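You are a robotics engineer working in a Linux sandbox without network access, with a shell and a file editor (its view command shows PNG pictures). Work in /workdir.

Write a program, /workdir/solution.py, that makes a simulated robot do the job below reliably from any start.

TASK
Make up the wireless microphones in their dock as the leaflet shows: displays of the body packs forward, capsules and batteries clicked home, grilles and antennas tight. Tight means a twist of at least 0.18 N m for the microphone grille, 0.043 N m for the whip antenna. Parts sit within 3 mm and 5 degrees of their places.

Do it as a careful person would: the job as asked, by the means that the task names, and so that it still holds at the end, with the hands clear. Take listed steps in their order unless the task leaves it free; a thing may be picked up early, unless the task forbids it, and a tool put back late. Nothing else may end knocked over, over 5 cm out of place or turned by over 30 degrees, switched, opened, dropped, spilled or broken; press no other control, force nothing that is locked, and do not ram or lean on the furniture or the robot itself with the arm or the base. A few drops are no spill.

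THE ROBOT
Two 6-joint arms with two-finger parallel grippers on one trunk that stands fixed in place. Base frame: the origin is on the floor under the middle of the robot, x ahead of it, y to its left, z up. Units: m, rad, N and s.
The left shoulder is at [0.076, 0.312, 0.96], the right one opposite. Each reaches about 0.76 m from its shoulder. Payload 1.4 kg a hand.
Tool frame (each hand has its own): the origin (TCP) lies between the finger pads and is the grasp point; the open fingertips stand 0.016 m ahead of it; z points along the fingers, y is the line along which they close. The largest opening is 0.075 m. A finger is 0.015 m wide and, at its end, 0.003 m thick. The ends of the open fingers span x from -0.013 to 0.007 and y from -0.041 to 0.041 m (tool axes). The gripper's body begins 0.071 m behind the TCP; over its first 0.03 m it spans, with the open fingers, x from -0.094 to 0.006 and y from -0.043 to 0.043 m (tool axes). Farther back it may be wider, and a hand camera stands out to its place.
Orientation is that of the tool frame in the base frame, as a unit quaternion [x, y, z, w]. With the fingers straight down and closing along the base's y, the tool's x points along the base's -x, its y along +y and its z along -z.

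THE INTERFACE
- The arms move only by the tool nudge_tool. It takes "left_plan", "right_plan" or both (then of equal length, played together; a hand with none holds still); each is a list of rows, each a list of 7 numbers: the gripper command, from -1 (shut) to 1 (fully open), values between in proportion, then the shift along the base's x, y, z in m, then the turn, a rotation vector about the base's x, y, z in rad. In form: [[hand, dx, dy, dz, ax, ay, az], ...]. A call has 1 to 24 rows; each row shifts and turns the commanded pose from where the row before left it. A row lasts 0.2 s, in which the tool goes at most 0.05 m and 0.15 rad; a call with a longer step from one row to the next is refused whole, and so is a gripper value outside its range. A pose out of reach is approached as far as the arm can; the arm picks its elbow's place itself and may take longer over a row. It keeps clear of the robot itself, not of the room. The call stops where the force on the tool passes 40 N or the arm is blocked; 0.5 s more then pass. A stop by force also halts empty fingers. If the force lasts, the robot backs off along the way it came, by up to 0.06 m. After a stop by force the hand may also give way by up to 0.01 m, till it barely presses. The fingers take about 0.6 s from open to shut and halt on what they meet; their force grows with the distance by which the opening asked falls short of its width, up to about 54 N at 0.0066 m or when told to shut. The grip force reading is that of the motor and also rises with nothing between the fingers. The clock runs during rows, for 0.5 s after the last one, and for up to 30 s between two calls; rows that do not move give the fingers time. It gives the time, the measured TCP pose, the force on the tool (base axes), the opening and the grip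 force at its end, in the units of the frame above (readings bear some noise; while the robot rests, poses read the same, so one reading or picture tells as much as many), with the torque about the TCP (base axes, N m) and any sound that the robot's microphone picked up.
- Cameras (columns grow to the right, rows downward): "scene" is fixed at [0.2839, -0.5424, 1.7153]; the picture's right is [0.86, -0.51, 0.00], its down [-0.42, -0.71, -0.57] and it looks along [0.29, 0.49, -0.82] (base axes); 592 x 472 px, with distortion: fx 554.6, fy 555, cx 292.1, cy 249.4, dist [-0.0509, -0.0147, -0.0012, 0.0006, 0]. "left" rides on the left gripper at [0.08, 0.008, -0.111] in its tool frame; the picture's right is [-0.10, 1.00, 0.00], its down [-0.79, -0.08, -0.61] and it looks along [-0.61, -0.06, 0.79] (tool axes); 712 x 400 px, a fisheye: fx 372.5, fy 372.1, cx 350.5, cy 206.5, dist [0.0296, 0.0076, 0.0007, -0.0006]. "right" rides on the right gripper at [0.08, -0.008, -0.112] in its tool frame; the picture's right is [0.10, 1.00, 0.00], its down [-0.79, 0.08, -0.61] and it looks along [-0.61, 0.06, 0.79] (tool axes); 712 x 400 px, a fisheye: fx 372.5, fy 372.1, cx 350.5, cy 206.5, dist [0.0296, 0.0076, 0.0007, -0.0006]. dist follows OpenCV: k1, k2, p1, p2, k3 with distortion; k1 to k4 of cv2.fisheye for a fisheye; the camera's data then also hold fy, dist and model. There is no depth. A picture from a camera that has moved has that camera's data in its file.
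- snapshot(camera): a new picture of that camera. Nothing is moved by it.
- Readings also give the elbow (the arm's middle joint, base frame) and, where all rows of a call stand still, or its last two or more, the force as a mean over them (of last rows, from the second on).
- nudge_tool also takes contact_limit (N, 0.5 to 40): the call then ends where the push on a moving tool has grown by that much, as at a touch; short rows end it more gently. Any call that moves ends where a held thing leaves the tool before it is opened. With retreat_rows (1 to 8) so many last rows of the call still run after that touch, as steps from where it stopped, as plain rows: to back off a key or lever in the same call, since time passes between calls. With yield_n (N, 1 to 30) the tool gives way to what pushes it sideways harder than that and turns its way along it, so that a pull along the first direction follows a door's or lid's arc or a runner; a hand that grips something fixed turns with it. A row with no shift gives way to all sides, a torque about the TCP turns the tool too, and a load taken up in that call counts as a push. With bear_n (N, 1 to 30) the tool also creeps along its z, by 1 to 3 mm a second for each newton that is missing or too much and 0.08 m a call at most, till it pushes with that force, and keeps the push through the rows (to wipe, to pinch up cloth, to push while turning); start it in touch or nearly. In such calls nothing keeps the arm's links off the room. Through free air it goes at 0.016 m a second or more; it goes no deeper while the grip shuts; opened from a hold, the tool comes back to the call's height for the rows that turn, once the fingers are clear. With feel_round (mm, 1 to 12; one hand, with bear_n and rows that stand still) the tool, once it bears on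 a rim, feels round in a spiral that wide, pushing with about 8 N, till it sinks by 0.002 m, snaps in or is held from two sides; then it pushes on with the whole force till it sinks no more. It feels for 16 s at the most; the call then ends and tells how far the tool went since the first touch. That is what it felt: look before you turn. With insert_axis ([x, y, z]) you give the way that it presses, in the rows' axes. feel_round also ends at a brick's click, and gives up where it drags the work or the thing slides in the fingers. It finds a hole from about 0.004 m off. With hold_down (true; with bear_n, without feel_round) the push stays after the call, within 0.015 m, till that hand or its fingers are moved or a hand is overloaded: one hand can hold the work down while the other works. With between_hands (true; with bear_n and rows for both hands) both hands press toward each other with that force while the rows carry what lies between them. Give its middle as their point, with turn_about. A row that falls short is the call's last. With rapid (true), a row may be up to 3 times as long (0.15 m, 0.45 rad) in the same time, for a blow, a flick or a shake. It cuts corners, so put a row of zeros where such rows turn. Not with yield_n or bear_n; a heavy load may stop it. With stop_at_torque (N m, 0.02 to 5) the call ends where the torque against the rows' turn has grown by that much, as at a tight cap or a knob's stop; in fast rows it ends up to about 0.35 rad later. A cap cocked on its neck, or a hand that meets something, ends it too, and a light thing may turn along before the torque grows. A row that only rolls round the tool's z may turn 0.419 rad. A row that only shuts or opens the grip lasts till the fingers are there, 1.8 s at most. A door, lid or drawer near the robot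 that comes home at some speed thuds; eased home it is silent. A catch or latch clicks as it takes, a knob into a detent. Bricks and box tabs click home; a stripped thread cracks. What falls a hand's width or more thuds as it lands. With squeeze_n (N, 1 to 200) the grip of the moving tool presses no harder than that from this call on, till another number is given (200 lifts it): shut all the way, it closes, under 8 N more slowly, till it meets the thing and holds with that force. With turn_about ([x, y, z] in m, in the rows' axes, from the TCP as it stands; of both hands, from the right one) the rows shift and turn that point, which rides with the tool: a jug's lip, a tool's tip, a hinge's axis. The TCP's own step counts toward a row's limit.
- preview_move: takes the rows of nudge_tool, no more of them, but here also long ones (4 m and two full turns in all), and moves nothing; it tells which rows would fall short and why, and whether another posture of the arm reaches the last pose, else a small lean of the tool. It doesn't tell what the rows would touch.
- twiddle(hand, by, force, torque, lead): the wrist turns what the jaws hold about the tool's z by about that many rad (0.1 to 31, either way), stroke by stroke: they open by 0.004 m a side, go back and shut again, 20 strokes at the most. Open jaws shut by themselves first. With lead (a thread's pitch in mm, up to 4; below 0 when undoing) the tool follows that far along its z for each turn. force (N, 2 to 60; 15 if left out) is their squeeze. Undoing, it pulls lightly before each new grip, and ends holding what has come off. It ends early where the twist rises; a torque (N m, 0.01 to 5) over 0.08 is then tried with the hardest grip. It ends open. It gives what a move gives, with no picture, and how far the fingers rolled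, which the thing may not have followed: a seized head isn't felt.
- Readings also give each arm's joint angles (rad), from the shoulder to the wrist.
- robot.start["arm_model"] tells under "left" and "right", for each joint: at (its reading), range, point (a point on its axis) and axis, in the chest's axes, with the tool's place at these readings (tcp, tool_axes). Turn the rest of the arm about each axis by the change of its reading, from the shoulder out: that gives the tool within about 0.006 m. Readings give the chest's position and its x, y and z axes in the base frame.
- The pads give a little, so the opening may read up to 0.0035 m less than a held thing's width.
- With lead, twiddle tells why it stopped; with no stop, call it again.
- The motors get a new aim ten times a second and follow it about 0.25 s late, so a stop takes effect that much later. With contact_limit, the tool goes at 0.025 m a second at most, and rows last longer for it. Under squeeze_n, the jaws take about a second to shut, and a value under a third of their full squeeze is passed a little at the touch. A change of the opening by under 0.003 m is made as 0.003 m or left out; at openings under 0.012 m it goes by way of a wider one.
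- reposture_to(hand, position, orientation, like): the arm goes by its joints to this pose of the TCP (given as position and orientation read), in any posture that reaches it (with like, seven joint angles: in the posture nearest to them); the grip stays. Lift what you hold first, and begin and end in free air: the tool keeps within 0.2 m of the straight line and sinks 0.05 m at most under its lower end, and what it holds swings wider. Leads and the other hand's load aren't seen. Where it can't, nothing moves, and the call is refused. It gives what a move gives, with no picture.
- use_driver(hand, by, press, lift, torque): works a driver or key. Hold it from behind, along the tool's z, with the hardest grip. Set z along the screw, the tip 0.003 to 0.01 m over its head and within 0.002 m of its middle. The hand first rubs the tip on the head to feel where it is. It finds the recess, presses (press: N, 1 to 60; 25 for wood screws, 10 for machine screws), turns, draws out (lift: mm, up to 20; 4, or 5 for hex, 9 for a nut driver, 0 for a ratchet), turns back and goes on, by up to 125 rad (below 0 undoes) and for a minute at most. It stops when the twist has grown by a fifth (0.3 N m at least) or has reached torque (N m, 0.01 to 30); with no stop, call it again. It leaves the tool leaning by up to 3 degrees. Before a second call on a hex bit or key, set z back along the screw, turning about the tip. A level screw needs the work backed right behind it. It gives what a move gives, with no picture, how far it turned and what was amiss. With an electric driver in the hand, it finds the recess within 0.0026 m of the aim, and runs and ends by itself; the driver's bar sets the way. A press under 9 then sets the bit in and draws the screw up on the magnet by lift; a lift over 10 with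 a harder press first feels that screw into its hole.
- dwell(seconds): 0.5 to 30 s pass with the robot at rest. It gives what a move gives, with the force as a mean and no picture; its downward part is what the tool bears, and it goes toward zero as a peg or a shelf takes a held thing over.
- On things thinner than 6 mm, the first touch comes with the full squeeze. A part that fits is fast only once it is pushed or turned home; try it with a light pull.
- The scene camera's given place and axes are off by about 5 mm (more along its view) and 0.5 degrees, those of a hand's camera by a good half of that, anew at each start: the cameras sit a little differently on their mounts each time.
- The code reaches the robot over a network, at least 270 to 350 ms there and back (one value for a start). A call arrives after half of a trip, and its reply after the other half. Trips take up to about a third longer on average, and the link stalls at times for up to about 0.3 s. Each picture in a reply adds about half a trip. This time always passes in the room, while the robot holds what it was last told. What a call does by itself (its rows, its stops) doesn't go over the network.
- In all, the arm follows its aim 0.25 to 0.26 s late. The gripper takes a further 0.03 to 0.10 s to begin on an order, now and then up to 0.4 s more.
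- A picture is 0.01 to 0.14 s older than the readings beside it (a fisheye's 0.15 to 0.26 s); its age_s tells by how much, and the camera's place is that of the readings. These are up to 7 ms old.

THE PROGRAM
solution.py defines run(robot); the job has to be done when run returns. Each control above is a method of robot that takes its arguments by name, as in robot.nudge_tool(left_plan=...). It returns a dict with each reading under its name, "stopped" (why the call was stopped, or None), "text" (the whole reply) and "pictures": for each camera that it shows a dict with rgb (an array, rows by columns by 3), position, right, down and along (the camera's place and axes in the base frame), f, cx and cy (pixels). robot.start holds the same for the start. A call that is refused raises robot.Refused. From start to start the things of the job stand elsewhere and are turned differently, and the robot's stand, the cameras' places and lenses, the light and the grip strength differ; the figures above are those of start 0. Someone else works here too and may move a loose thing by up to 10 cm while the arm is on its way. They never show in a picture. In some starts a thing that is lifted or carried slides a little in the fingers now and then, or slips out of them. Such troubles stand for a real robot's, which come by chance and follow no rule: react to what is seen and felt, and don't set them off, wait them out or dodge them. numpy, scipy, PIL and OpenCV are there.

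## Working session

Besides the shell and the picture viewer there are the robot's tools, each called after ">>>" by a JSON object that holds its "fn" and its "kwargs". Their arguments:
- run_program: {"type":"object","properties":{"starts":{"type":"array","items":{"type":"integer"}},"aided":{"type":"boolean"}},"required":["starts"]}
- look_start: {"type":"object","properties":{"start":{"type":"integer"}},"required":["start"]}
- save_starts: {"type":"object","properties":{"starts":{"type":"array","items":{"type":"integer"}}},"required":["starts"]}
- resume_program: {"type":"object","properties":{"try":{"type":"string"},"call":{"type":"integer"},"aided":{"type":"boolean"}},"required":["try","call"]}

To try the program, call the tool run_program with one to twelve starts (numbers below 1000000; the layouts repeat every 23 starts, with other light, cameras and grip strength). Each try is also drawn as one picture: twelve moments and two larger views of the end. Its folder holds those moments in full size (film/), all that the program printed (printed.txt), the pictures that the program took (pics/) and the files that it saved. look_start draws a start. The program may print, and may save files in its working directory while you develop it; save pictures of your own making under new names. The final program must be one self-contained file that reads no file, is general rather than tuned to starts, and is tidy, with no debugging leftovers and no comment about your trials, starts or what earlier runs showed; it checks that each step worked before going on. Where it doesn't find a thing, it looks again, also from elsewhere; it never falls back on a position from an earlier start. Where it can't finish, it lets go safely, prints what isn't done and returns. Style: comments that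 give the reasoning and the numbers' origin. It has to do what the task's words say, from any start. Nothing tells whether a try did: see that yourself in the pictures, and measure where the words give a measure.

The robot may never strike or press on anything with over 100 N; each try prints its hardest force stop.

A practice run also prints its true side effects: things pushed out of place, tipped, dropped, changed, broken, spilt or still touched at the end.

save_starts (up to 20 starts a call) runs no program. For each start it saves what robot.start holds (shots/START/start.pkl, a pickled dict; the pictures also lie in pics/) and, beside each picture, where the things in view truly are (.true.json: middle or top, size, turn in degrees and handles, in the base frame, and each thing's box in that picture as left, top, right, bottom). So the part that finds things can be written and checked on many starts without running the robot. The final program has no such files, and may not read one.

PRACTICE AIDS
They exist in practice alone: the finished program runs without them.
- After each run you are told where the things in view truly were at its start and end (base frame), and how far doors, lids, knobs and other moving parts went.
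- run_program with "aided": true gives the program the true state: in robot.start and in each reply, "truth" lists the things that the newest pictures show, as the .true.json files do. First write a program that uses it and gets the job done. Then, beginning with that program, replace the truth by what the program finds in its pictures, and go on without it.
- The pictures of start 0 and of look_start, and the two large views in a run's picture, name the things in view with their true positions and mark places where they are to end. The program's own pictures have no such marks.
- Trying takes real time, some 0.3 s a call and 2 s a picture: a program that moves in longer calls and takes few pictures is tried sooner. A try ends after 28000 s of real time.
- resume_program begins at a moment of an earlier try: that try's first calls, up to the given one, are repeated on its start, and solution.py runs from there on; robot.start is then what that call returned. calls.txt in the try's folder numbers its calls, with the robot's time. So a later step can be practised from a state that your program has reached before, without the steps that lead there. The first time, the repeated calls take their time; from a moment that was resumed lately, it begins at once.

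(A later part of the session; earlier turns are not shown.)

```bash
cd /workdir && cat src/h_making_way.py
```

```text
# ----------------------------------------------------------------------------
# Making way, where no grasp brings a part to its seat
# ----------------------------------------------------------------------------
FINGERTIP = np.array([1.5, 0, 16.5]) * MM
HOLLOWS = {DOCK: [brick((x - 33.5, x + 33.5), (y - 12.5, y + 16.4), (10, 99), HOLE) for x, y in POCKETS],
           **dict.fromkeys(RINGS, [tube(13.5, -99, 99, HOLE)])}
PART_PULLS, DOCK_PULLS = (0.08, 0.14, 0.2, 0.26), (0.04, 0.07, 0.1, 0.14)
SQUARE = [{}, {'gap': RELEASE_GAP}]
SKEWED = [{'gap': 26 * MM, 'skews': np.array([-30, -15, 15, 30]) * DEG}]  # more askew, the jaws squeeze a part out
# The walls beside and behind the dock's pockets: their middles (x, y), the way that they run, and their thickness.
WALLS = ((71, 10, 90, 15), (153.7, 10, 90, 16.5), (30, 37, 0, 25.5), (112, 37, 0, 25.5))
# A way to take hold of a thing for sliding it: `hitch` is the point of the thing that follows the hand, if that
# moves at an angle to the fingers that is within `angles`.
Hold = namedtuple('Hold', 'cost arm tool width hitch angles')


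def trailed(thing, hitch, pull):
    """How a thing moves when a point of it is pulled along. The dock's far end follows that point as a trailer does."""
    move, tail = np.eye(4), place(thing.T, (-0.14, 0, 0))
    for k in range(8):
        at = hitch + pull * k / 8
        lever = (at - place(move, tail)) * [1, 1, 0]
        turn = np.cross(lever, pull / 8)[2] / (lever @ lever) * (thing.shape is DOCK)
        move = shift(at + pull / 8) @ rot_z(turn) @ shift(-at) @ move
    return move


def pinches(dock):
    """Sets of (tool poses, costs, width, hitch, angles) in which the jaws stand astride a wall of the dock."""
    tilt, turn, aside, depth = (a.ravel() for a in np.meshgrid(
        np.r_[-60:61:10] * DEG, [0, np.pi], np.r_[-16, -8:9:4, 16] * MM, np.r_[13, 17, 22] * MM))
    for x, y, way, thickness in WALLS:
        wall = dock.T @ shift(x * MM, y * MM, DOCK_TOP * MM) @ rot_z(way * DEG)
        tools = wall @ rot_z(turn) @ shift(aside, 0, -depth) @ leaning(0, tilt) @ shift(-FINGERTIP)
        yield tools, 20 * np.abs(aside) - 100 * depth, thickness * MM, wall[:3, 3], (0, 180)


def hooks(thing, arm):
    """Likewise for the shut fingertips behind a thing or on its top, which draw it toward the wrist.

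    From inside a ring they can only push it: drawn by its near rim, it rears up. Rolled on its side, the hand
    keeps its camera off the table and so reaches farther than for a grasp.
    """
    hitch = np.r_[thing.middle[:2], place(thing.T, thing.shape.skin)[:, 2].max()]
    behind = (np.r_[15 if thing.shape in RINGS else -9:70:6], np.r_[-5, 4, 6, 9, 15], (160, 180))
    for beyonds, depths, angles in [behind] + [(np.r_[0, 7], np.r_[4, 6, 9], (0, 65))] * (thing.shape in RINGS):
        tilt, roll, beyond, depth = (a.ravel() for a in np.meshgrid(
            np.r_[0:50:15, 50:74:3] * DEG, np.r_[-90, -60, 0, 60, 90] * DEG, beyonds * MM, depths * MM))
        for heading in np.arctan2(*(hitch - BASE[arm.side])[1::-1]) + np.arange(-60, 61, 20) * DEG:
            tools = shift(hitch) @ rot_z(heading) @ shift(beyond, 0, -depth) @ leaning(0, tilt) @ rot_z(roll) @ shift(-FINGERTIP)
            yield tools, tilt + 20 * np.abs(beyond) - 200 * depth, 0.0, hitch, angles


class Mover(Fitter):
    def relocate(self, thing, spots, distance, kinds=SQUARE + SKEWED):
        """Put a loose thing down so far from these spots, by one of these kinds of grasp. Gives whether it could be."""
        world = self.world
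        places = [T for T in world.places(thing) if np.linalg.norm((T[:3, 3] - spots)[:, :2], axis=1).min() > distance]
        stops = [Station(world, thing, shift(0, 0, 5 * MM) @ T, toll=toll_for(thing, T)) for T in places]
        for options in kinds * bool(stops):
            start = Station(world, thing, thing.T, **options).check()
            while (cost := start.best() + start.grasps.cost + [stop.best() for stop in stops]).min() < NO:
                s, a, g = np.unravel_index(cost.argmin(), cost.shape)
                if stops[s].checked:
                    print('  relocate', thing.name, list(options), '%.1f' % cost.min(), world.arms[a].side, TILTS[g % len(TILTS)] / DEG, g // len(TILTS), start.cost[a, :, g].argmin())  # DEV
                    self.pick(world.arms[a], thing, start, g)
                    self.set_aside(world.arms[a], places)
                    return True
                stops[s].check()
        return False

    def move_blocker(self, thing, seat, shapes):
        """Put aside one of the fewest parts of these shapes that keep a thing from its seat. Gives whether there was one."""
        def works_without(parts):
            with self.world.supposing(dict.fromkeys(parts)):
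                return self.plan(thing, seat)

        def distance(part):
            return np.linalg.norm(part.middle - spots, axis=1).min()

        spots = np.array([thing.middle, seat.at(0)[:3, 3]])
        parts = [t for t in self.world.things if t.loose and t.shape in shapes and t is not thing and distance(t) < 0.3]
        if not works_without(parts):
            return False
        for part in sorted(parts, key=distance, reverse=True):
            if len(parts) > 1 and works_without(set(parts) - {part}):
                parts.remove(part)
        return any(self.clear_up(part) or self.relocate(part, spots, 0.22) for part in parts)

    def holds(self, thing):
        """The ways to take hold of a thing for sliding it, the best first."""
        world, found = self.world, []

        def room(arm, q, opening):
            points, thick = world.skin(arm, arm.frames(q), opening)
            points = place(inverse(thing.T), points)
            own = np.max([thing.shape.distance(points)] + [-hollow.distance(points) for hollow in HOLLOWS.get(thing.shape, [])], 0)
            others = world.room(arm, q, opening, instead={thing: None}, low=True, partner=(arm.partner.home, WIDEST))
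            return np.minimum((own - thick).min(1), others)

        for arm in world.arms:
            for tools, cost, width, hitch, angles in pinches(thing) if thing.shape is DOCK else hooks(thing, arm):
                q = arm.joints(tools)
                cost = cost + strain(q)
                usable = np.nonzero(cost < NO)[0]
                if len(usable):
                    cost[usable[room(arm, q[usable], width and width + RELEASE_GAP) < (width and MM)]] = NO
                if cost.min() < NO:
                    found.append(Hold(cost.min(), arm, tools[cost.argmin()], width, tuple(hitch), angles))
        return sorted(found, key=lambda hold: hold.cost)

    def plan_drag(self, thing, outlook, lengths):
        """The best (outlook, hold, pull) among the shortest pulls that make `outlook()` finite."""
        world, holds = self.world, self.holds(thing)
        others = [(t.shape, t.T) for t in world.things if t.root is not thing]
        table = CELLS[world.bare][:, :2]

        def suits(hold, pull, moves):
            if not hold.angles[0] <= angle_between(pull, hold.tool[:3, 2] * [1, 1, 0]) / DEG <= hold.angles[1]:
                return False
            for move in moves[::2]:
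                q = hold.arm.joints(shift(0, 0, np.array([0, 0.04])) @ move @ hold.tool)
                with world.supposing({thing: move @ thing.T}):
                    if strain(q).max() == NO or world.room(hold.arm, q, hold.width, instead={thing: None}, low=True,
                                                           partner=(hold.arm.partner.home, WIDEST)).min() < 0:
                        return False
            return True

        for length in lengths:
            plans = []
            for angle, hitch in product(np.arange(0, 360, 15) * DEG, dict.fromkeys(hold.hitch for hold in holds)):
                pull = length * rot_z(angle)[:3, 0]
                moves = np.array([trailed(thing, hitch, share * pull) for share in np.linspace(0, 1, 9)])
                room = nearest(place(moves @ thing.T, thing.shape.skin), np.zeros(len(thing.shape.skin)), others)
                if room.min() < min(room[0] - MM, 0.008) or not inside(table, place(moves[-1], thing.middle)[:2], 0.05):
                    continue
                if hold := next((hold for hold in holds if hold.hitch == hitch and suits(hold, pull, moves)), None):
                    with world.supposing({thing: moves[-1] @ thing.T}):
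                        plans.append((outlook(), hold, pull))
            best = min(plans, key=lambda plan: plan[0], default=(NO, None, None))
            holds and print('  drag', thing.name, len(holds), length, np.array([plan[0] for plan in plans]))  # DEV
            if best[0] < NO:
                break
        return best

    def draw(self, thing, hold, pull):
        """Draw a thing along, in short steps. The soft arm would lag behind, so what each step misses by is made up for by a force.

        The dock's feet cling to the table harder than the wrist can pull, so the end that is held is raised a little.
        On a small part, the fingertips bear down.
        """
        def tool(distance, rise):
            return shift(0, 0, rise) @ trailed(thing, hold.hitch, distance * along) @ hold.tool

        def bear(T, forces):
            arm.follow([arm.joints(T)] * len(forces), speed=0.25, free=False, push=[(f, place(T, FINGERTIP)) for f in forces])
            return place(T, FINGERTIP) - place(arm.T, FINGERTIP)

        arm, along, done, stalls = hold.arm, unit(pull), 0.0, 0
        force, most, rise = (3 * UP, 16, 10 * MM) if hold.width else (-1.2 * UP, 3, 0)
        try:
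            for _ in range(70):
                if joint_room(arm.joints(tool(done + 8 * MM, np.array([0, rise])))).min() < 0:
                    break
                miss = bear(tool(done + 8 * MM, rise), [force]) * [1, 1, bool(rise)]
                print('   draw %.0f' % (done * 1e3), force, miss * 1e3, arm.force, gap(arm.T, arm.tool(arm.goal))[3:] * 1e3)  # DEV
                done += 8 * MM - miss @ along
                stalls += np.linalg.norm(force) > 0.99 * most and miss @ along > 6 * MM
                # Slack, and the give of the links, take up a centimetre or two.
                if done > np.linalg.norm(pull) + 0.015 or stalls > 3 or arm.width < hold.width - 5 * MM:
                    break
                give = arm.give_at(place(arm.T, FINGERTIP)) + MM * np.eye(3)
                force = force + 0.6 * (np.linalg.solve(give, miss) if rise else miss / (along @ give @ along))
                force *= min(most / np.linalg.norm(force), 1)
            done -= (force @ along + 2) * MM
            bear(tool(done, 0), [share * force for share in (0.6, 0.3, 0)])
        finally:
            thing.move_to(trailed(thing, hold.hitch, done * along) @ thing.T)
            thing.grain, thing.fell = np.inf, True
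            thing.shake(10)
            arm.allow_for_strain()

    def drag(self, thing, outlook, lengths):
        """Slide a thing over the table to where `outlook()` is least. Gives whether there was a way to."""
        cost, hold, pull = self.plan_drag(thing, outlook, lengths)
        if cost == NO:
            return False
        arm, planned = hold.arm, thing.T
        print('  drag', arm.side, 'tilt %.0f' % (np.arccos(-hold.tool[2, 2]) / DEG), 'roll %.0f' % (arm.joints(hold.tool)[5] / DEG), place(inverse(thing.T) @ hold.tool, FINGERTIP) * 1e3, pull * 1e3, tr(self.world, thing))  # DEV
        self.park(arm.partner)
        arm.open_to(hold.width and hold.width + RELEASE_GAP)
        self.travel(arm, arm.joints(shift(0, 0, 0.04) @ hold.tool))
        for lift in (0.03, 0.024) if hold.width else (0.02, 0.012):
            self.expect(arm, thing)
            since = thing.T @ inverse(planned) if hold.width else shift(thing.middle - place(planned, thing.shape.centre))
            arm.go(shift(0, 0, lift) @ since @ hold.tool, within=1.5 * MM, point=FINGERTIP)
        arm.follow(arm.line(since @ hold.tool), speed=0.25, free=False)
        try:
            if hold.width:
                self.grip(arm, thing, hold.width, FULL_SQUEEZE, 5 * MM)
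            self.draw(thing, hold._replace(tool=since @ hold.tool, hitch=place(since, hold.hitch)), pull)
        finally:
            if hold.width:
                arm.open_to(hold.width + RELEASE_GAP)
            self.withdraw(arm, shift(0, 0, 0.04) @ arm.T)
        arm.open_to(0.05)
        print('   thought', thing.middle * 1e3)  # DEV
        self.clear_up(thing)
        print('   now', thing.middle * 1e3, tr(self.world, thing))  # DEV
        return True

    def make_way(self, things, seat):
        """Move a part that stands in the way, else one of the things itself, else the dock. Gives whether anything was done."""
        world, dock = self.world, seat.base.root

        def grasp_cost(thing):
            return min(Station(world, thing, thing.T, **options).check().cost.min() + toll
                       for options, toll in ((SQUARE[0], 0), (SKEWED[0], 2)))

        def drag_cost(thing):
            cost = grasp_cost(thing)
            return cost if cost < NO else 5 + self.plan_drag(thing, partial(grasp_cost, thing), PART_PULLS[:2])[0]

        def dock_is_in_the_way(thing):
            if grasp_cost(thing) < NO:
                return False
            with world.supposing({t: None for t in world.things if t.root is dock}):
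                return drag_cost(thing) < NO

        # An antenna is hard to take up from the table, so it leaves its holder only as the last resort.
        remedies = (lambda thing: self.move_blocker(thing, seat, set(GRASPS) - {ANTENNA}),
                    lambda thing: self.relocate(thing, thing.middle[None], 0.1, SQUARE),
                    lambda thing: self.drag(thing, partial(grasp_cost, thing), PART_PULLS),
                    lambda thing: self.relocate(thing, thing.middle[None], 0.1, SKEWED),
                    lambda thing: dock_is_in_the_way(thing) and self.drag(dock, partial(drag_cost, thing), DOCK_PULLS),
                    lambda thing: self.move_blocker(thing, seat, GRASPS))
        return any(remedy(thing) for remedy in remedies for thing in things if thing.loose)
```

```bash
cd /workdir && export OPENBLAS_NUM_THREADS=1 PYTHONPATH=$PYTHONPATH:dev && cat > dev/t92.py <<'E'
from dry import *
stub(); exec(open('dev/props.py').read(),G); DryRobot.snapshot=lambda *a,**k:0; plain=Hands.travel; J=Job
for L in map(int,sys.argv[1:]):
    job,w=surveyed(L); S.w,S.log,S.hidden,S.rng=w,[],{},np.random.default_rng(L); Hands.travel=plain
    class JJ(J):
        def __new__(c,r): return job
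    G['Job']=JJ; G['Spy']=lambda r:r; J.screw=lambda *a:0
    def op(a,width):
        if a.load and width>a.width+.004:
            t=a.load; c=w.places(t); S.hidden[t]=c[S.rng.integers(len(c))]; a.load_width=1
        d_open(a,width)
    Arm.open_to=op
    G['run'](w.robot); print(L,' | '.join(S.log)[:1500])
E
timeout 500 python3 dev/t92.py 5 > /tmp/a.txt 2>&1 & timeout 500 python3 dev/t92.py 7; wait; cat /tmp/a.txt; sh dev/build.sh dev/props.py; python3 dev/lint.py solution.py | tail
```

```text
t=804 calls=362 looks=0 done=['the dock', 'CH2 handle', 'CH4 beige pack', 'CH4 antenna', 'CH4 battery']
7 INJECTED drop of beige pack on holder - | CH4 beige pack: (injected) | the beige pack slipped out of the right hand | the beige pack slipped out of the left hand | INJECTED drop of battery on dock - | CH4 battery: (injected) | the battery slipped out of the right hand | INJECTED drop of battery on holder - | HIT battery -6 at 24/33 in withdraw<back_off<travel<carry_to | INJECTED drop of antenna on dock - | CH4 antenna: (injected) | the antenna slipped out of the left hand | INJECTED drop of antenna on holder - | the antenna slipped out of the right hand | INJECTED drop of handle on holder - | CH2 handle: (injected) | the handle slipped out of the left hand
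t=1069 calls=518 looks=0 done=['the dock', 'CH2 handle', 'CH4 beige pack', 'CH4 antenna', 'CH4 battery']
5 INJECTED drop of beige pack on red ring - | CH4 beige pack: (injected) | the beige pack slipped out of the right hand | HIT black pack -11 at 29/30 in withdraw<back_off<travel<carry_to | INJECTED drop of beige pack on holder - | the beige pack slipped out of the left hand | INJECTED drop of battery on dock - | CH4 battery: (injected) | the battery slipped out of the right hand | INJECTED drop of battery on handle - |   drag right tilt 45 roll -90 [37.  -1.9 43.1] [-69.3 -40.    0. ] - | INJECTED drop of antenna on holder - | CH4 antenna: (injected) | the antenna slipped out of the right hand | INJECTED drop of antenna on dock - | the antenna slipped out of the left hand | INJECTED drop of handle on handle - | CH2 handle: (injected) | the handle slipped out of the left hand |   drag right tilt 45 roll -90 [ -1.5 -36.4  95.5] [-77.3 -20.7   0. ] - | INJECTED drop of handle on dock - | the handle slipped out of the right hand |   drag right tilt 30 roll -103 [-1.5 30.5 94. ] [-80.   0.   0.] -
unused lag_report
unused restore
unused things_from_truth
unused work
unused wrap
```

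```bash
cd /workdir && python3 - <<'E'
s=open('dev/props.py').read()
s=s.replace("strain(arm.joints(tools @ shift(0, 0, -BACK_OFF)))","strain(arm.joints(shift(0, 0, .06) @ tools))").replace("h.back_off(arm); arm.shut(30)","h.withdraw(arm, shift(0, 0, .06) @ arm.T); arm.shut(30)")
s=s.replace("CAP[0] = 1700","CAP[0] = 1600")
open('dev/props.py','w').write(s)
E
sh dev/build.sh dev/props.py; sh dev/prune.sh runs/061_start209 >/dev/null 2>&1; rm -rf dev/src_062; cp -r src dev/src_062
```

```text
(no output)
```

>>> {"fn": "run_program", "kwargs": {"starts": [161,162,164,166,167,168,169,170,174,175], "aided": true}}

```text
start 161: the program ran to its end; ended at 1374 s after 770 calls; force stops 0; side effects: radio pack beige on the floor; picture: runs/062_start161/film.png
truly, at the start (base frame, m): charging dock middle [0.701, 0.007, 0.765], turned -65.0 degrees; microphone handle middle [0.58, 0.254, 0.758], turned -97.0 degrees; red channel ring middle [0.485, 0.149, 0.748], turned -174.0 degrees; microphone handle middle [0.582, 0.323, 0.758], turned -93.0 degrees; blue channel ring middle [0.449, 0.246, 0.748], turned 101.0 degrees; black body pack middle [0.752, -0.378, 0.786], turned 175.0 degrees; beige body pack middle [0.537, -0.067, 0.786], turned 158.0 degrees; microphone capsule middle [0.464, 0.332, 0.752], turned 98.0 degrees; microphone grille middle [0.476, 0.038, 0.77], turned 42.0 degrees; microphone capsule middle [0.56, 0.097, 0.752], turned 179.0 degrees; microphone grille middle [0.531, -0.157, 0.77], turned -52.0 degrees; whip antenna middle [0.541, -0.245, 0.788], turned -82.0 degrees; slim battery middle [0.45, -0.159, 0.749], turned 22.0 degrees; whip antenna middle [0.547, -0.285, 0.788], turned -82.0 degrees; slim battery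 middle [0.449, -0.261, 0.749], turned -128.0 degrees; parts holder middle [0.55, -0.307, 0.75], turned -82.0 degrees
truly, at the end (base frame, m): charging dock middle [0.688, -0.067, 0.765], turned -66.0 degrees; microphone handle middle [0.676, -0.022, 0.834], turned -36.0 degrees; red channel ring middle [0.485, 0.149, 0.748], turned -174.0 degrees; microphone handle middle [0.582, 0.323, 0.758], turned -93.0 degrees; blue channel ring middle [0.449, 0.246, 0.748], turned 101.0 degrees; black body pack middle [0.752, -0.378, 0.786], turned 175.0 degrees; microphone capsule middle [0.464, 0.332, 0.752], turned 98.0 degrees; microphone grille middle [0.476, 0.038, 0.77], turned 42.0 degrees; microphone capsule middle [0.56, 0.097, 0.752], turned 179.0 degrees; microphone grille middle [0.535, -0.171, 0.77], turned -85.0 degrees; whip antenna middle [0.541, -0.245, 0.788], turned -82.0 degrees; slim battery middle [0.45, -0.159, 0.749], turned 22.0 degrees; whip antenna middle [0.547, -0.285, 0.788], turned -82.0 degrees; slim battery middle [0.449, -0.261, 0.749], turned -128.0 degrees
t=1374 calls=770 looks=191 done=['the dock', 'CH2 handle']

start 162: the program crashed; ended at 1601 s after 829 calls; force stops 0; side effects: none; picture: runs/062_start162/film.png
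truly, at the start (base frame, m): charging dock middle [0.558, -0.013, 0.765], turned 110.0 degrees; microphone handle middle [0.45, 0.206, 0.758], turned -81.0 degrees; red channel ring middle [0.338, 0.135, 0.748], turned 65.0 degrees; microphone handle middle [0.424, 0.291, 0.758], turned -85.0 degrees; blue channel ring middle [0.371, -0.037, 0.748], turned -72.0 degrees; black body pack middle [0.561, -0.435, 0.786], turned 71.0 degrees; beige body pack middle [0.291, -0.443, 0.786], turned -87.0 degrees; microphone capsule middle [0.451, -0.263, 0.752], turned -132.0 degrees; microphone grille middle [0.458, -0.44, 0.77], turned -142.0 degrees; microphone capsule middle [0.33, 0.058, 0.752], turned -39.0 degrees; microphone grille middle [0.355, -0.173, 0.77], turned -31.0 degrees; whip antenna middle [0.38, -0.276, 0.788], turned -90.0 degrees; slim battery middle [0.629, -0.251, 0.749], turned -96.0 degrees; whip antenna middle [0.38, -0.316, 0.788], turned -90.0 degrees; slim battery middle [0.528, -0.249, 0.749], turned -9.0 degrees; parts holder middle [0.38, -0.338, 0.75], turned -90.0 degrees
truly, at the end (base frame, m): charging dock middle [0.493, -0.052, 0.765], turned 136.0 degrees; microphone handle middle [0.45, 0.206, 0.758], turned -81.0 degrees; red channel ring middle [0.338, 0.135, 0.748], turned 65.0 degrees; microphone handle middle [0.424, 0.291, 0.758], turned -85.0 degrees; blue channel ring middle [0.371, -0.037, 0.748], turned -72.0 degrees; black body pack middle [0.561, -0.435, 0.786], turned 71.0 degrees; beige body pack middle [0.406, 0.019, 0.797], turned 135.0 degrees; microphone capsule middle [0.452, -0.263, 0.752], turned -132.0 degrees; microphone grille middle [0.458, -0.44, 0.77], turned -142.0 degrees; microphone capsule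 middle [0.33, 0.058, 0.752], turned -39.0 degrees; microphone grille middle [0.355, -0.173, 0.77], turned -31.0 degrees; whip antenna middle [0.686, -0.01, 0.748], turned -31.0 degrees; slim battery middle [0.629, -0.251, 0.749], turned -96.0 degrees; whip antenna middle [0.38, -0.316, 0.788], turned -90.0 degrees; slim battery middle [0.413, 0.014, 0.817], turned 135.0 degrees; leaflet middle [0.837, -0.036, 0.875], turned -99.0 degrees
time cap

start 164: the program ran to its end; ended at 885 s after 422 calls; force stops 0; side effects: none; picture: runs/062_start164/film.png
truly, at the start (base frame, m): charging dock middle [0.642, 0.121, 0.765], turned 86.0 degrees; microphone handle middle [0.46, 0.366, 0.758], turned -86.0 degrees; red channel ring middle [0.51, 0.25, 0.748], turned 64.0 degrees; microphone handle middle [0.556, 0.433, 0.758], turned -90.0 degrees; blue channel ring middle [0.404, 0.129, 0.748], turned -90.0 degrees; black body pack middle [0.47, -0.362, 0.786], turned 95.0 degrees; beige body pack middle [0.506, -0.11, 0.786], turned -92.0 degrees; microphone capsule middle [0.36, 0.279, 0.752], turned 128.0 degrees; microphone grille middle [0.501, 0.149, 0.77], turned -154.0 degrees; microphone capsule middle [0.638, -0.118, 0.752], turned -93.0 degrees; microphone grille middle [0.512, 0.039, 0.77], turned -79.0 degrees; whip antenna middle [0.43, -0.126, 0.788], turned -90.0 degrees; slim battery middle [0.373, 0.039, 0.749], turned -54.0 degrees; whip antenna middle [0.43, -0.166, 0.788], turned -90.0 degrees; slim battery middle [0.352, -0.103, 0.749], turned -136.0 degrees; parts holder middle [0.43, -0.188, 0.75], turned -90.0 degrees
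truly, at the end (base frame, m): charging dock middle [0.597, 0.067, 0.765], turned 104.0 degrees; microphone handle middle [0.619, -0.053, 0.834], turned 153.0 degrees; red channel ring middle [0.51, 0.25, 0.748], turned 64.0 degrees; microphone handle middle [0.556, 0.433, 0.758], turned -90.0 degrees; blue channel ring middle [0.402, 0.133, 0.748], turned -90.0 degrees; black body pack middle [0.378, -0.187, 0.761], turned 175.0 degrees; beige body pack middle [0.53, -0.104, 0.787], turned -84.0 degrees; microphone capsule middle [0.36, 0.279, 0.752], turned 128.0 degrees; microphone grille middle [0.5, 0.149, 0.77], turned -155.0 degrees; microphone capsule middle [0.638, -0.118, 0.752], turned -93.0 degrees; microphone grille middle [0.512, 0.039, 0.77], turned -79.0 degrees; whip antenna middle [0.423, -0.13, 0.788], turned -89.0 degrees; slim battery middle [0.373, 0.039, 0.749], turned -54.0 degrees; whip antenna middle [0.43, -0.166, 0.788], turned -90.0 degrees; slim battery middle [0.352, -0.103, 0.749], turned -136.0 degrees
t=885 calls=422 looks=91 done=['the dock', 'CH1 handle']

start 166: the program crashed; ended at 1605 s after 878 calls; force stops 0; side effects: none; picture: runs/062_start166/film.png
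truly, at the start (base frame, m): charging dock middle [0.577, -0.155, 0.765], turned -88.0 degrees; microphone handle middle [0.49, 0.101, 0.758], turned -96.0 degrees; red channel ring middle [0.476, 0.031, 0.748], turned -40.0 degrees; microphone handle middle [0.53, 0.208, 0.758], turned -125.0 degrees; blue channel ring middle [0.479, -0.063, 0.748], turned 160.0 degrees; black body pack middle [0.392, -0.173, 0.786], turned 104.0 degrees; beige body pack middle [0.417, -0.297, 0.786], turned 96.0 degrees; microphone capsule middle [0.476, -0.161, 0.752], turned -42.0 degrees; microphone grille middle [0.476, -0.227, 0.77], turned -88.0 degrees; microphone capsule middle [0.63, 0.056, 0.752], turned -65.0 degrees; microphone grille middle [0.693, -0.547, 0.77], turned 6.0 degrees; whip antenna middle [0.48, -0.376, 0.788], turned -90.0 degrees; slim battery middle [0.54, -0.502, 0.773], turned -127.0 degrees; whip antenna middle [0.48, -0.416, 0.788], turned -90.0 degrees; slim battery middle [0.405, -0.406, 0.749], turned 46.0 degrees; parts holder middle [0.48, -0.438, 0.75], turned -90.0 degrees
truly, at the end (base frame, m): charging dock middle [0.633, -0.176, 0.765], turned -65.0 degrees; blue channel ring middle [0.468, -0.066, 0.748], turned 149.0 degrees; black body pack middle [0.392, -0.173, 0.786], turned 104.0 degrees; beige body pack middle [0.417, -0.297, 0.786], turned 96.0 degrees; microphone capsule middle [0.467, -0.171, 0.753], turned -132.0 degrees; microphone grille middle [0.476, -0.227, 0.77], turned -88.0 degrees; microphone capsule middle [0.465, -0.065, 0.757], turned -88.0 degrees; microphone grille middle [0.693, -0.547, 0.77], turned 6.0 degrees; whip antenna middle [0.472, -0.376, 0.788], turned -90.0 degrees; slim battery middle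 [0.54, -0.502, 0.773], turned -127.0 degrees; whip antenna middle [0.48, -0.416, 0.788], turned -90.0 degrees; slim battery middle [0.405, -0.406, 0.749], turned 46.0 degrees; parts holder middle [0.48, -0.438, 0.75], turned -90.0 degrees
time cap

start 167: the program ran to its end; ended at 612 s after 284 calls; force stops 0; side effects: none; picture: runs/062_start167/film.png
truly, at the start (base frame, m): charging dock middle [0.583, 0.03, 0.765], turned -74.0 degrees; microphone handle middle [0.46, 0.257, 0.758], turned -81.0 degrees; red channel ring middle [0.444, -0.122, 0.748], turned 129.0 degrees; microphone handle middle [0.522, 0.374, 0.758], turned -117.0 degrees; blue channel ring middle [0.374, 0.156, 0.748], turned 8.0 degrees; black body pack middle [0.36, -0.289, 0.786], turned 108.0 degrees; beige body pack middle [0.52, -0.373, 0.786], turned -153.0 degrees; microphone capsule middle [0.411, 0.044, 0.752], turned -65.0 degrees; microphone grille middle [0.542, -0.206, 0.77], turned -169.0 degrees; microphone capsule middle [0.363, 0.06, 0.752], turned 179.0 degrees; microphone grille middle [0.353, -0.207, 0.77], turned 176.0 degrees; whip antenna middle [0.43, -0.226, 0.788], turned -90.0 degrees; slim battery middle [0.644, -0.193, 0.749], turned -41.0 degrees; whip antenna middle [0.43, -0.266, 0.788], turned -90.0 degrees; slim battery middle [0.608, -0.288, 0.749], turned 89.0 degrees; parts holder middle [0.43, -0.288, 0.75], turned -90.0 degrees
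truly, at the end (base frame, m): charging dock middle [0.583, 0.03, 0.765], turned -74.0 degrees; microphone handle middle [0.557, 0.149, 0.834], turned -54.0 degrees; red channel ring middle [0.444, -0.122, 0.748], turned 129.0 degrees; microphone handle middle [0.522, 0.374, 0.758], turned -117.0 degrees; blue channel ring middle [0.374, 0.156, 0.748], turned 8.0 degrees; black body pack middle [0.475, -0.409, 0.77], turned -141.0 degrees; beige body pack middle [0.548, -0.42, 0.756], turned -148.0 degrees; microphone capsule middle [0.411, 0.044, 0.752], turned -65.0 degrees; microphone grille middle [0.542, -0.206, 0.77], turned -169.0 degrees; microphone capsule middle [0.363, 0.06, 0.752], turned 179.0 degrees; microphone grille middle [0.353, -0.207, 0.77], turned 176.0 degrees; whip antenna middle [0.43, -0.226, 0.788], turned -90.0 degrees; slim battery middle [0.644, -0.193, 0.749], turned -41.0 degrees; whip antenna middle [0.434, -0.263, 0.788], turned -90.0 degrees; slim battery middle [0.608, -0.288, 0.749], turned 89.0 degrees; parts holder middle [0.43, -0.288, 0.75], turned -90.0 degrees
t=612 calls=284 looks=62 done=['the dock', 'CH1 handle']

start 168: the program ran to its end; ended at 919 s after 453 calls; force stops 0; side effects: none; picture: runs/062_start168/film.png
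truly, at the start (base frame, m): charging dock middle [0.627, -0.04, 0.765], turned 87.0 degrees; microphone handle middle [0.558, 0.201, 0.758], turned -88.0 degrees; red channel ring middle [0.371, 0.216, 0.748], turned 151.0 degrees; microphone handle middle [0.521, 0.294, 0.758], turned -94.0 degrees; blue channel ring middle [0.405, 0.149, 0.748], turned 81.0 degrees; black body pack middle [0.531, -0.407, 0.786], turned 73.0 degrees; beige body pack middle [0.356, -0.378, 0.786], turned 125.0 degrees; microphone capsule middle [0.357, -0.028, 0.752], turned -31.0 degrees; microphone grille middle [0.461, -0.199, 0.77], turned -8.0 degrees; microphone capsule middle [0.416, -0.116, 0.752], turned -9.0 degrees; microphone grille middle [0.665, -0.455, 0.77], turned 77.0 degrees; whip antenna middle [0.43, -0.276, 0.788], turned -90.0 degrees; slim battery middle [0.483, -0.287, 0.773], turned -59.0 degrees; whip antenna middle [0.43, -0.316, 0.788], turned -90.0 degrees; slim battery middle [0.616, -0.28, 0.749], turned -12.0 degrees; parts holder middle [0.43, -0.338, 0.75], turned -90.0 degrees
truly, at the end (base frame, m): charging dock middle [0.592, -0.049, 0.765], turned 110.0 degrees; microphone handle middle [0.727, 0.008, 0.758], turned 180.0 degrees; red channel ring middle [0.371, 0.216, 0.748], turned 151.0 degrees; microphone handle middle [0.521, 0.294, 0.758], turned -94.0 degrees; blue channel ring middle [0.405, 0.149, 0.748], turned 81.0 degrees; black body pack middle [0.463, -0.373, 0.771], turned 93.0 degrees; beige body pack middle [0.355, -0.379, 0.787], turned 122.0 degrees; microphone capsule middle [0.357, -0.028, 0.752], turned -31.0 degrees; microphone grille middle [0.461, -0.199, 0.77], turned -8.0 degrees; microphone capsule middle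 [0.416, -0.116, 0.752], turned -9.0 degrees; microphone grille middle [0.665, -0.455, 0.77], turned 77.0 degrees; whip antenna middle [0.43, -0.276, 0.788], turned -90.0 degrees; slim battery middle [0.483, -0.287, 0.773], turned -59.0 degrees; whip antenna middle [0.43, -0.316, 0.788], turned -90.0 degrees; slim battery middle [0.616, -0.28, 0.749], turned -12.0 degrees; parts holder middle [0.43, -0.338, 0.75], turned -90.0 degrees
t=918 calls=453 looks=77 done=['the dock']

start 169: the program ran to its end; ended at 1481 s after 806 calls; force stops 0; side effects: none; picture: runs/062_start169/film.png
truly, at the start (base frame, m): charging dock middle [0.69, -0.066, 0.765], turned 95.0 degrees; microphone handle middle [0.677, 0.253, 0.758], turned -79.0 degrees; red channel ring middle [0.486, 0.202, 0.748], turned -66.0 degrees; microphone handle middle [0.518, 0.403, 0.758], turned -121.0 degrees; blue channel ring middle [0.411, 0.161, 0.748], turned 126.0 degrees; black body pack middle [0.643, -0.347, 0.786], turned -126.0 degrees; beige body pack middle [0.499, -0.093, 0.786], turned 14.0 degrees; microphone capsule middle [0.586, -0.07, 0.752], turned 9.0 degrees; microphone grille middle [0.635, 0.167, 0.77], turned 143.0 degrees; microphone capsule middle [0.411, -0.144, 0.752], turned -142.0 degrees; microphone grille middle [0.507, 0.075, 0.77], turned 93.0 degrees; whip antenna middle [0.48, -0.176, 0.788], turned -90.0 degrees; slim battery middle [0.567, -0.237, 0.749], turned -4.0 degrees; whip antenna middle [0.48, -0.216, 0.788], turned -90.0 degrees; slim battery middle [0.4, -0.253, 0.749], turned 19.0 degrees; parts holder middle [0.48, -0.238, 0.75], turned -90.0 degrees
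truly, at the end (base frame, m): charging dock middle [0.69, -0.066, 0.765], turned 95.0 degrees; microphone handle middle [0.693, -0.188, 0.834], turned -135.0 degrees; red channel ring middle [0.693, -0.188, 0.893], turned -108.0 degrees; microphone handle middle [0.518, 0.403, 0.758], turned -121.0 degrees; blue channel ring middle [0.358, 0.026, 0.748], turned -146.0 degrees; black body pack middle [0.677, -0.037, 0.796], turned 95.0 degrees; beige body pack middle [0.499, -0.093, 0.786], turned 14.0 degrees; microphone capsule middle [0.693, -0.188, 0.921], turned 58.0 degrees; microphone grille middle [0.725, 0.196, 0.77], turned 144.0 degrees; microphone capsule middle [0.411, -0.144, 0.752], turned -142.0 degrees; microphone grille middle [0.507, 0.075, 0.77], turned 93.0 degrees; whip antenna middle [0.407, 0.436, 0.749], turned 30.0 degrees; slim battery middle [0.574, -0.237, 0.749], turned -3.0 degrees; whip antenna middle [0.465, -0.199, 0.788], turned -97.0 degrees; slim battery middle [0.4, -0.253, 0.749], turned 19.0 degrees
t=1480 calls=806 looks=164 done=['the dock', 'CH1 handle', 'CH1 red ring', 'CH1 capsule', 'CH3 black pack']

start 170: the program crashed; ended at 1604 s after 893 calls; force stops 0; side effects: none; picture: runs/062_start170/film.png
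truly, at the start (base frame, m): charging dock middle [0.594, 0.019, 0.765], turned -78.0 degrees; microphone handle middle [0.524, 0.227, 0.758], turned -86.0 degrees; red channel ring middle [0.362, 0.027, 0.748], turned -68.0 degrees; microphone handle middle [0.42, 0.345, 0.758], turned -83.0 degrees; blue channel ring middle [0.39, 0.179, 0.748], turned -111.0 degrees; black body pack middle [0.435, -0.432, 0.786], turned -159.0 degrees; beige body pack middle [0.671, -0.28, 0.786], turned -172.0 degrees; microphone capsule middle [0.421, 0.037, 0.752], turned 17.0 degrees; microphone grille middle [0.357, -0.152, 0.77], turned -20.0 degrees; microphone capsule middle [0.479, -0.045, 0.752], turned 175.0 degrees; microphone grille middle [0.468, 0.095, 0.77], turned 3.0 degrees; whip antenna middle [0.441, -0.152, 0.788], turned -89.0 degrees; slim battery middle [0.576, -0.205, 0.749], turned 152.0 degrees; whip antenna middle [0.442, -0.192, 0.788], turned -89.0 degrees; slim battery middle [0.366, -0.324, 0.749], turned 160.0 degrees; parts holder middle [0.443, -0.214, 0.75], turned -89.0 degrees
truly, at the end (base frame, m): charging dock middle [0.618, 0.02, 0.765], turned -70.0 degrees; microphone handle middle [0.582, 0.137, 0.834], turned -29.0 degrees; red channel ring middle [0.583, 0.137, 0.893], turned -78.0 degrees; microphone handle middle [0.42, 0.344, 0.758], turned -83.0 degrees; blue channel ring middle [0.39, 0.179, 0.748], turned -111.0 degrees; black body pack middle [0.365, 0.428, 0.756], turned 110.0 degrees; beige body pack middle [0.671, -0.28, 0.786], turned -172.0 degrees; microphone capsule middle [0.583, -0.196, 0.767], turned 9.0 degrees; microphone grille middle [0.357, -0.152, 0.77], turned -20.0 degrees; microphone capsule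 middle [0.479, -0.045, 0.752], turned 175.0 degrees; microphone grille middle [0.483, 0.465, 0.77], turned 50.0 degrees; whip antenna middle [0.441, -0.152, 0.788], turned -89.0 degrees; slim battery middle [0.576, -0.205, 0.749], turned 151.0 degrees; whip antenna middle [0.442, -0.192, 0.788], turned -89.0 degrees; slim battery middle [0.366, -0.324, 0.749], turned 160.0 degrees; parts holder middle [0.443, -0.214, 0.75], turned -89.0 degrees
time cap

start 174: the program ran to its end; ended at 592 s after 286 calls; force stops 0; side effects: none; picture: runs/062_start174/film.png
truly, at the start (base frame, m): charging dock middle [0.607, -0.019, 0.765], turned 102.0 degrees; microphone handle middle [0.425, 0.204, 0.758], turned -93.0 degrees; red channel ring middle [0.425, 0.385, 0.748], turned 43.0 degrees; microphone handle middle [0.604, 0.308, 0.758], turned -92.0 degrees; blue channel ring middle [0.467, 0.102, 0.748], turned 165.0 degrees; black body pack middle [0.631, -0.294, 0.786], turned -30.0 degrees; beige body pack middle [0.381, -0.135, 0.786], turned -24.0 degrees; microphone capsule middle [0.454, 0.019, 0.752], turned 34.0 degrees; microphone grille middle [0.389, -0.229, 0.77], turned 2.0 degrees; microphone capsule middle [0.374, 0.028, 0.752], turned 97.0 degrees; microphone grille middle [0.651, -0.427, 0.77], turned -171.0 degrees; whip antenna middle [0.468, -0.275, 0.788], turned -90.0 degrees; slim battery middle [0.344, -0.35, 0.749], turned 111.0 degrees; whip antenna middle [0.468, -0.315, 0.788], turned -90.0 degrees; slim battery middle [0.374, -0.489, 0.749], turned 119.0 degrees; parts holder middle [0.468, -0.337, 0.75], turned -90.0 degrees
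truly, at the end (base frame, m): charging dock middle [0.575, -0.052, 0.765], turned 119.0 degrees; microphone handle middle [0.591, -0.096, 0.834], turned 20.0 degrees; red channel ring middle [0.425, 0.385, 0.748], turned 43.0 degrees; microphone handle middle [0.604, 0.308, 0.758], turned -92.0 degrees; blue channel ring middle [0.465, 0.102, 0.748], turned 161.0 degrees; black body pack middle [0.631, -0.294, 0.786], turned -30.0 degrees; beige body pack middle [0.704, -0.137, 0.783], turned 109.0 degrees; microphone capsule middle [0.454, 0.019, 0.752], turned 34.0 degrees; microphone grille middle [0.389, -0.229, 0.77], turned 2.0 degrees; microphone capsule middle [0.374, 0.028, 0.752], turned 97.0 degrees; microphone grille middle [0.651, -0.427, 0.77], turned -171.0 degrees; whip antenna middle [0.468, -0.275, 0.788], turned -90.0 degrees; slim battery middle [0.344, -0.35, 0.749], turned 111.0 degrees; whip antenna middle [0.468, -0.315, 0.788], turned -90.0 degrees; slim battery middle [0.374, -0.489, 0.749], turned 119.0 degrees; parts holder middle [0.468, -0.337, 0.75], turned -90.0 degrees
t=592 calls=286 looks=54 done=['the dock', 'CH2 handle']

start 175: the program crashed; ended at 1600 s after 868 calls; force stops 0; side effects: none; picture: runs/062_start175/film.png
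truly, at the start (base frame, m): charging dock middle [0.56, 0.016, 0.765], turned 62.0 degrees; microphone handle middle [0.426, 0.248, 0.758], turned -93.0 degrees; red channel ring middle [0.297, 0.22, 0.748], turned -141.0 degrees; microphone handle middle [0.403, 0.364, 0.758], turned -84.0 degrees; blue channel ring middle [0.391, 0.146, 0.748], turned -19.0 degrees; black body pack middle [0.403, -0.454, 0.786], turned 79.0 degrees; beige body pack middle [0.632, -0.329, 0.786], turned 17.0 degrees; microphone capsule middle [0.382, 0.043, 0.752], turned 66.0 degrees; microphone grille middle [0.306, -0.27, 0.77], turned 2.0 degrees; microphone capsule middle [0.499, -0.2, 0.752], turned 117.0 degrees; microphone grille middle [0.306, -0.342, 0.77], turned -69.0 degrees; whip antenna middle [0.386, -0.198, 0.788], turned -88.0 degrees; slim battery middle [0.362, -0.035, 0.749], turned 174.0 degrees; whip antenna middle [0.387, -0.238, 0.788], turned -88.0 degrees; slim battery middle [0.593, -0.244, 0.749], turned -13.0 degrees; parts holder middle [0.388, -0.26, 0.75], turned -88.0 degrees
truly, at the end (base frame, m): charging dock middle [0.506, -0.012, 0.765], turned 78.0 degrees; microphone handle middle [0.473, -0.129, 0.834], turned -172.0 degrees; red channel ring middle [0.472, -0.13, 0.893], turned -51.0 degrees; microphone handle middle [0.403, 0.364, 0.758], turned -84.0 degrees; blue channel ring middle [0.391, 0.146, 0.748], turned -19.0 degrees; black body pack middle [0.403, -0.454, 0.786], turned 79.0 degrees; beige body pack middle [0.632, -0.329, 0.786], turned 17.0 degrees; microphone capsule middle [0.382, 0.043, 0.752], turned 66.0 degrees; microphone grille middle [0.305, -0.27, 0.77], turned 1.0 degrees; microphone capsule middle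 [0.706, 0.035, 0.753], turned -139.0 degrees; microphone grille middle [0.306, -0.342, 0.77], turned -69.0 degrees; whip antenna middle [0.386, -0.198, 0.788], turned -88.0 degrees; slim battery middle [0.362, -0.035, 0.749], turned 174.0 degrees; whip antenna middle [0.387, -0.231, 0.788], turned -87.0 degrees; slim battery middle [0.593, -0.244, 0.749], turned -13.0 degrees; leaflet middle [0.835, -0.027, 0.875], turned -88.0 degrees
time cap
```

```bash
cd /workdir && cat dev/tr.sh; for n in 161 162 164 166 167; do echo "#### $n"; grep -v "^  " runs/062_start$n/dbg.txt | grep -v "(injected)\|slipped out" | cut -c1-110 | uniq -c | sed 's/^ *1 //' | head -40; done
```

```text
#!/bin/sh
# troubles of a run
for d in /workdir/runs/$1*; do echo "${d##*start}: $(grep -v '^   \|^  legs\|^==\|^CHECK\|^  drag [a-z ]* [0-9]* 0' $d/dbg.txt | cut -c1-100 | sed 's/is not where it was thought to be/NW/' | uniq -c | sed 's/^ *1 //; s/^ *//' | tr '\n' ';')"; done
#### 161
== the dock  t=0
== CH4 beige pack  t=68
CH4 beige pack: the right arm was stopped: stopped in row 5 (right hand): the held thing left the tool; the co
== CH4 beige pack  t=122
INJECTED drop of beige pack on blue ring beige (-86 467 14 y-95 t90)
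== CH4 beige pack  t=187
CH4 beige pack: it is nowhere to be seen
== CH4 beige pack  t=349
CH4 beige pack: it is nowhere to be seen
== CH4 beige pack  t=520
CH4 beige pack: it is nowhere to be seen
== CH4 beige pack  t=682
CH4 beige pack: it is nowhere to be seen
== CH4 beige pack  t=830
CH4 beige pack: it is nowhere to be seen
== CH4 beige pack  t=1000
CH4 beige pack: it is nowhere to be seen
== CH2 handle  t=1167
INJECTED drop of handle on holder handle(500 -337 770 y-102 t81)
== CH2 handle  t=1212
CH2 handle: the handle is not where it was thought to be
== CH2 handle  t=1238
INJECTED drop of handle on holder handle(536 -330 774 y-147 t89)
== CH2 handle  t=1284
#### 162
== the dock  t=0
== CH4 beige pack  t=68
INJECTED drop of beige pack on holder beige (321 -287 794 y13 t19)
== CH4 beige pack  t=119
INJECTED drop of beige pack on battery beige (644 -269 770 y-153 t76)
== CH4 beige pack  t=183
CH4 beige pack: the beige pack is not where it was thought to be
== CH4 beige pack  t=262
== CH4 battery  t=406
INJECTED drop of battery on holder batter(408 -247 761 y27 t82)
== CH4 battery  t=454
INJECTED drop of battery on holder batter(335 -365 756 y4 t90)
== CH4 battery  t=538
== CH4 antenna  t=715
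INJECTED drop of antenna on dock antenn(686 -10 749 y-30 t90)
== CH4 antenna  t=760
CH4 antenna: the antenna is gone from its place
== CH4 antenna  t=797
CH4 antenna: the antenna is gone from its place
== CH4 antenna  t=1136
CH4 antenna: the antenna is gone from its place
== CH4 antenna  t=1153
CH4 antenna: the antenna is not where it was thought to be
== CH4 antenna  t=1206
#### 164
== the dock  t=0
== CH3 black pack  t=78
INJECTED drop of black pack on holder black (370 -224 763 y91 t107)
== CH3 black pack  t=133
CH3 black pack: the left arm would come too near the robot itself
== CH3 black pack  t=176
CH3 black pack: the left arm would come too near the robot itself
== CH3 black pack  t=266
INJECTED drop of black pack on holder black (378 -187 761 y175 t90)
== CH3 black pack  t=323
CH3 black pack: no grasp brings it to its place
== CH3 black pack  t=403
CH3 black pack: no grasp brings it to its place
== CH1 handle  t=446
CH1 handle: the handle is not where it was thought to be
== CH1 handle  t=458
INJECTED drop of handle on battery handle(405 96 759 y-73 t89)
== CH1 handle  t=494
INJECTED drop of handle on holder handle(504 -144 759 y8 t89)
== CH1 handle  t=585
#### 166
== the dock  t=0
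== CH1 handle  t=67
INJECTED drop of handle on dock handle(498 -336 771 y-166 t80)
== CH1 handle  t=123
CH1 handle: the handle is not where it was thought to be
== CH1 handle  t=155
CH1 handle: the handle is not where it was thought to be
== CH1 handle  t=183
CH1 handle: the handle is not where it was thought to be
== CH1 handle  t=215
CH1 handle: the handle is not where it was thought to be
== CH1 handle  t=246
INJECTED drop of handle on dock handle(502 -73 759 y-4 t89)
== CH1 handle  t=300
== CH1 red ring  t=574
INJECTED drop of red ring on dock red ri(581 -264 748 y-53 t180)
== CH1 red ring  t=618
INJECTED drop of red ring on holder red ri(543 -471 760 y19 t90)
== CH1 red ring  t=667
CH1 red ring: the red ring is not where it was thought to be
== CH1 red ring  t=694
CH1 red ring: the red ring is not where it was thought to be
== CH1 red ring  t=716
CH1 red ring: the red ring is not where it was thought to be
== CH1 red ring  t=737
CH1 red ring: the red ring is not where it was thought to be
== CH1 red ring  t=757
CH1 red ring: the red ring is not where it was thought to be
== CH1 red ring  t=778
== CH1 capsule  t=847
INJECTED drop of capsule on blue ring capsul(465 -65 757 y-88 t138)
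== CH1 capsule  t=910
CH1 capsule: it is nowhere to be seen
== CH1 capsule  t=1057
CH1 capsule: it is nowhere to be seen
== CH1 capsule  t=1258
CH1 capsule: it is nowhere to be seen
== CH1 capsule  t=1416
CH1 capsule: it is nowhere to be seen
== CH1 capsule  t=1582
#### 167
== the dock  t=0
== CH3 black pack  t=73
INJECTED drop of black pack on dock black (524 -76 777 y-58 t133)
== CH3 black pack  t=134
CH3 black pack: the black pack is not where it was thought to be
== CH3 black pack  t=168
CH3 black pack: the black pack is gone from its place
== CH3 black pack  t=189
CH3 black pack: the black pack is not where it was thought to be
== CH3 black pack  t=220
INJECTED drop of black pack on holder black (475 -409 770 y-141 t90)
== CH3 black pack  t=287
CH3 black pack: no grasp brings it to its place
== CH1 handle  t=327
CH1 handle: the left arm did not get where it was sent
INJECTED drop of handle on holder handle(428 -293 774 y-72 t89)
== CH1 handle  t=494
CH1 handle: the left arm did not get where it was sent
== CH1 handle  t=510
```

```bash
cd /workdir && for n in 168 169 170 174 175; do echo "#### $n"; grep -v "^  " runs/062_start$n/dbg.txt | grep -v "(injected)\|slipped out" | cut -c1-110 | uniq -c | sed 's/^ *1 //' | head -40; done
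```

```text
#### 168
== the dock  t=0
== CH1 handle  t=68
INJECTED drop of handle on dock handle(727 8 759 y180 t89)
== CH1 handle  t=116
CH1 handle: the handle is gone from its place
== CH1 handle  t=290
CH1 handle: the handle is gone from its place
== CH1 handle  t=378
CH1 handle: the handle is gone from its place
== CH1 handle  t=396
CH1 handle: the handle is gone from its place
== CH1 handle  t=413
CH1 handle: the handle is gone from its place
== CH1 handle  t=486
CH1 handle: the handle is gone from its place
== CH1 handle  t=553
CH1 handle: the handle is gone from its place
== CH3 black pack  t=571
INJECTED drop of black pack on holder black (422 -397 772 y75 t90)
== CH3 black pack  t=612
CH3 black pack: the black pack is gone from its place
== CH3 black pack  t=676
INJECTED drop of black pack on holder black (463 -373 771 y93 t67)
== CH3 black pack  t=757
CH3 black pack: the black pack is not where it was thought to be
== CH3 black pack  t=790
CH3 black pack: the black pack is not where it was thought to be
== CH3 black pack  t=821
CH3 black pack: the black pack is not where it was thought to be
== CH3 black pack  t=853
CH3 black pack: the black pack is not where it was thought to be
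== CH3 black pack  t=887
CH3 black pack: the black pack is not where it was thought to be
#### 169
== the dock  t=0
== CH1 handle  t=68
INJECTED drop of handle on blue ring handle(420 190 759 y-109 t89)
== CH1 handle  t=117
INJECTED drop of handle on holder handle(536 -270 759 y37 t89)
== CH1 handle  t=337
== CH1 red ring  t=423
INJECTED drop of red ring on holder red ri(527 -186 748 y-60 t0)
== CH1 red ring  t=472
INJECTED drop of red ring on holder red ri(514 -245 759 y-106 t48)
== CH1 red ring  t=532
== CH1 capsule  t=596
INJECTED drop of capsule on holder capsul(522 -178 755 y-20 t180)
== CH1 capsule  t=646
CH1 capsule: the capsule lies otherwise than planned for
== CH1 capsule  t=715
CH1 capsule: the capsule lies otherwise than planned for
== CH1 capsule  t=766
INJECTED drop of capsule on holder capsul(540 -287 753 y-89 t90)
== CH1 capsule  t=895
== CH3 black pack  t=1041
INJECTED drop of black pack on battery black (512 -219 779 y-87 t53)
== CH3 black pack  t=1096
CH3 black pack: the right arm did not get where it was sent
== CH3 black pack  t=1350
#### 170
== the dock  t=0
== CH1 handle  t=100
INJECTED drop of handle on holder handle(511 -214 766 y-50 t98)
== CH1 handle  t=152
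INJECTED drop of handle on holder handle(469 -207 774 y-68 t89)
== CH1 handle  t=216
== CH1 red ring  t=311
INJECTED drop of red ring on dock red ri(501 75 748 y-129 t180)
== CH1 red ring  t=357
INJECTED drop of red ring on holder red ri(415 -298 757 y148 t146)
== CH1 red ring  t=461
== CH1 capsule  t=578
INJECTED drop of capsule on battery capsul(373 -326 766 y-20 t92)
== CH1 capsule  t=622
CH1 capsule: the capsule is gone from its place
== CH1 capsule  t=688
CH1 capsule: the capsule is gone from its place
== CH1 capsule  t=773
INJECTED drop of capsule on battery capsul(583 -196 767 y9 t90)
== CH1 capsule  t=882
CH1 capsule: the capsule is gone from its place
== CH1 capsule  t=1004
CH1 capsule: the capsule is not where it was thought to be
== CH1 capsule  t=1087
CH1 capsule: the capsule is gone from its place
== CH1 capsule  t=1214
CH1 capsule: the capsule is not where it was thought to be
== CH3 black pack  t=1293
INJECTED drop of black pack on holder black (529 -129 756 y-85 t90)
== CH3 black pack  t=1385
INJECTED drop of black pack on handle black (365 428 756 y110 t90)
== CH3 black pack  t=1595
#### 174
== the dock  t=0
== CH4 beige pack  t=84
INJECTED drop of beige pack on dock beige (661 37 796 y97 t39)
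== CH4 beige pack  t=141
INJECTED drop of beige pack on dock beige (704 -137 783 y109 t35)
== CH4 beige pack  t=293
CH4 beige pack: the beige pack is gone from its place
== CH4 beige pack  t=325
CH4 beige pack: no grasp brings it to its place
== CH4 beige pack  t=371
CH4 beige pack: the beige pack is gone from its place
== CH4 beige pack  t=387
CH4 beige pack: the beige pack is gone from its place
== CH2 handle  t=404
CH2 handle: the left arm was stopped: it fell short
INJECTED drop of handle on holder handle(373 -427 759 y-174 t89)
== CH2 handle  t=459
CH2 handle: the left arm did not get where it was sent
== CH2 handle  t=478
#### 175
== the dock  t=0
== CH1 handle  t=87
INJECTED drop of handle on battery handle(398 -78 759 y126 t89)
== CH1 handle  t=138
CH1 handle: the handle is not where it was thought to be
== CH1 handle  t=185
INJECTED drop of handle on holder handle(386 -262 774 y67 t89)
== CH1 handle  t=247
== CH1 red ring  t=348
CH1 red ring: the fingers did not get round the red ring
== CH1 red ring  t=484
INJECTED drop of red ring on dock red ri(681 51 748 y-59 t180)
== CH1 red ring  t=528
INJECTED drop of red ring on holder red ri(407 -278 764 y-84 t180)
== CH1 red ring  t=705
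CH1 red ring: the red ring is gone from its place
== CH1 red ring  t=831
== CH1 capsule  t=1131
INJECTED drop of capsule on dock capsul(382 43 752 y66 t90)
== CH1 capsule  t=1199
```

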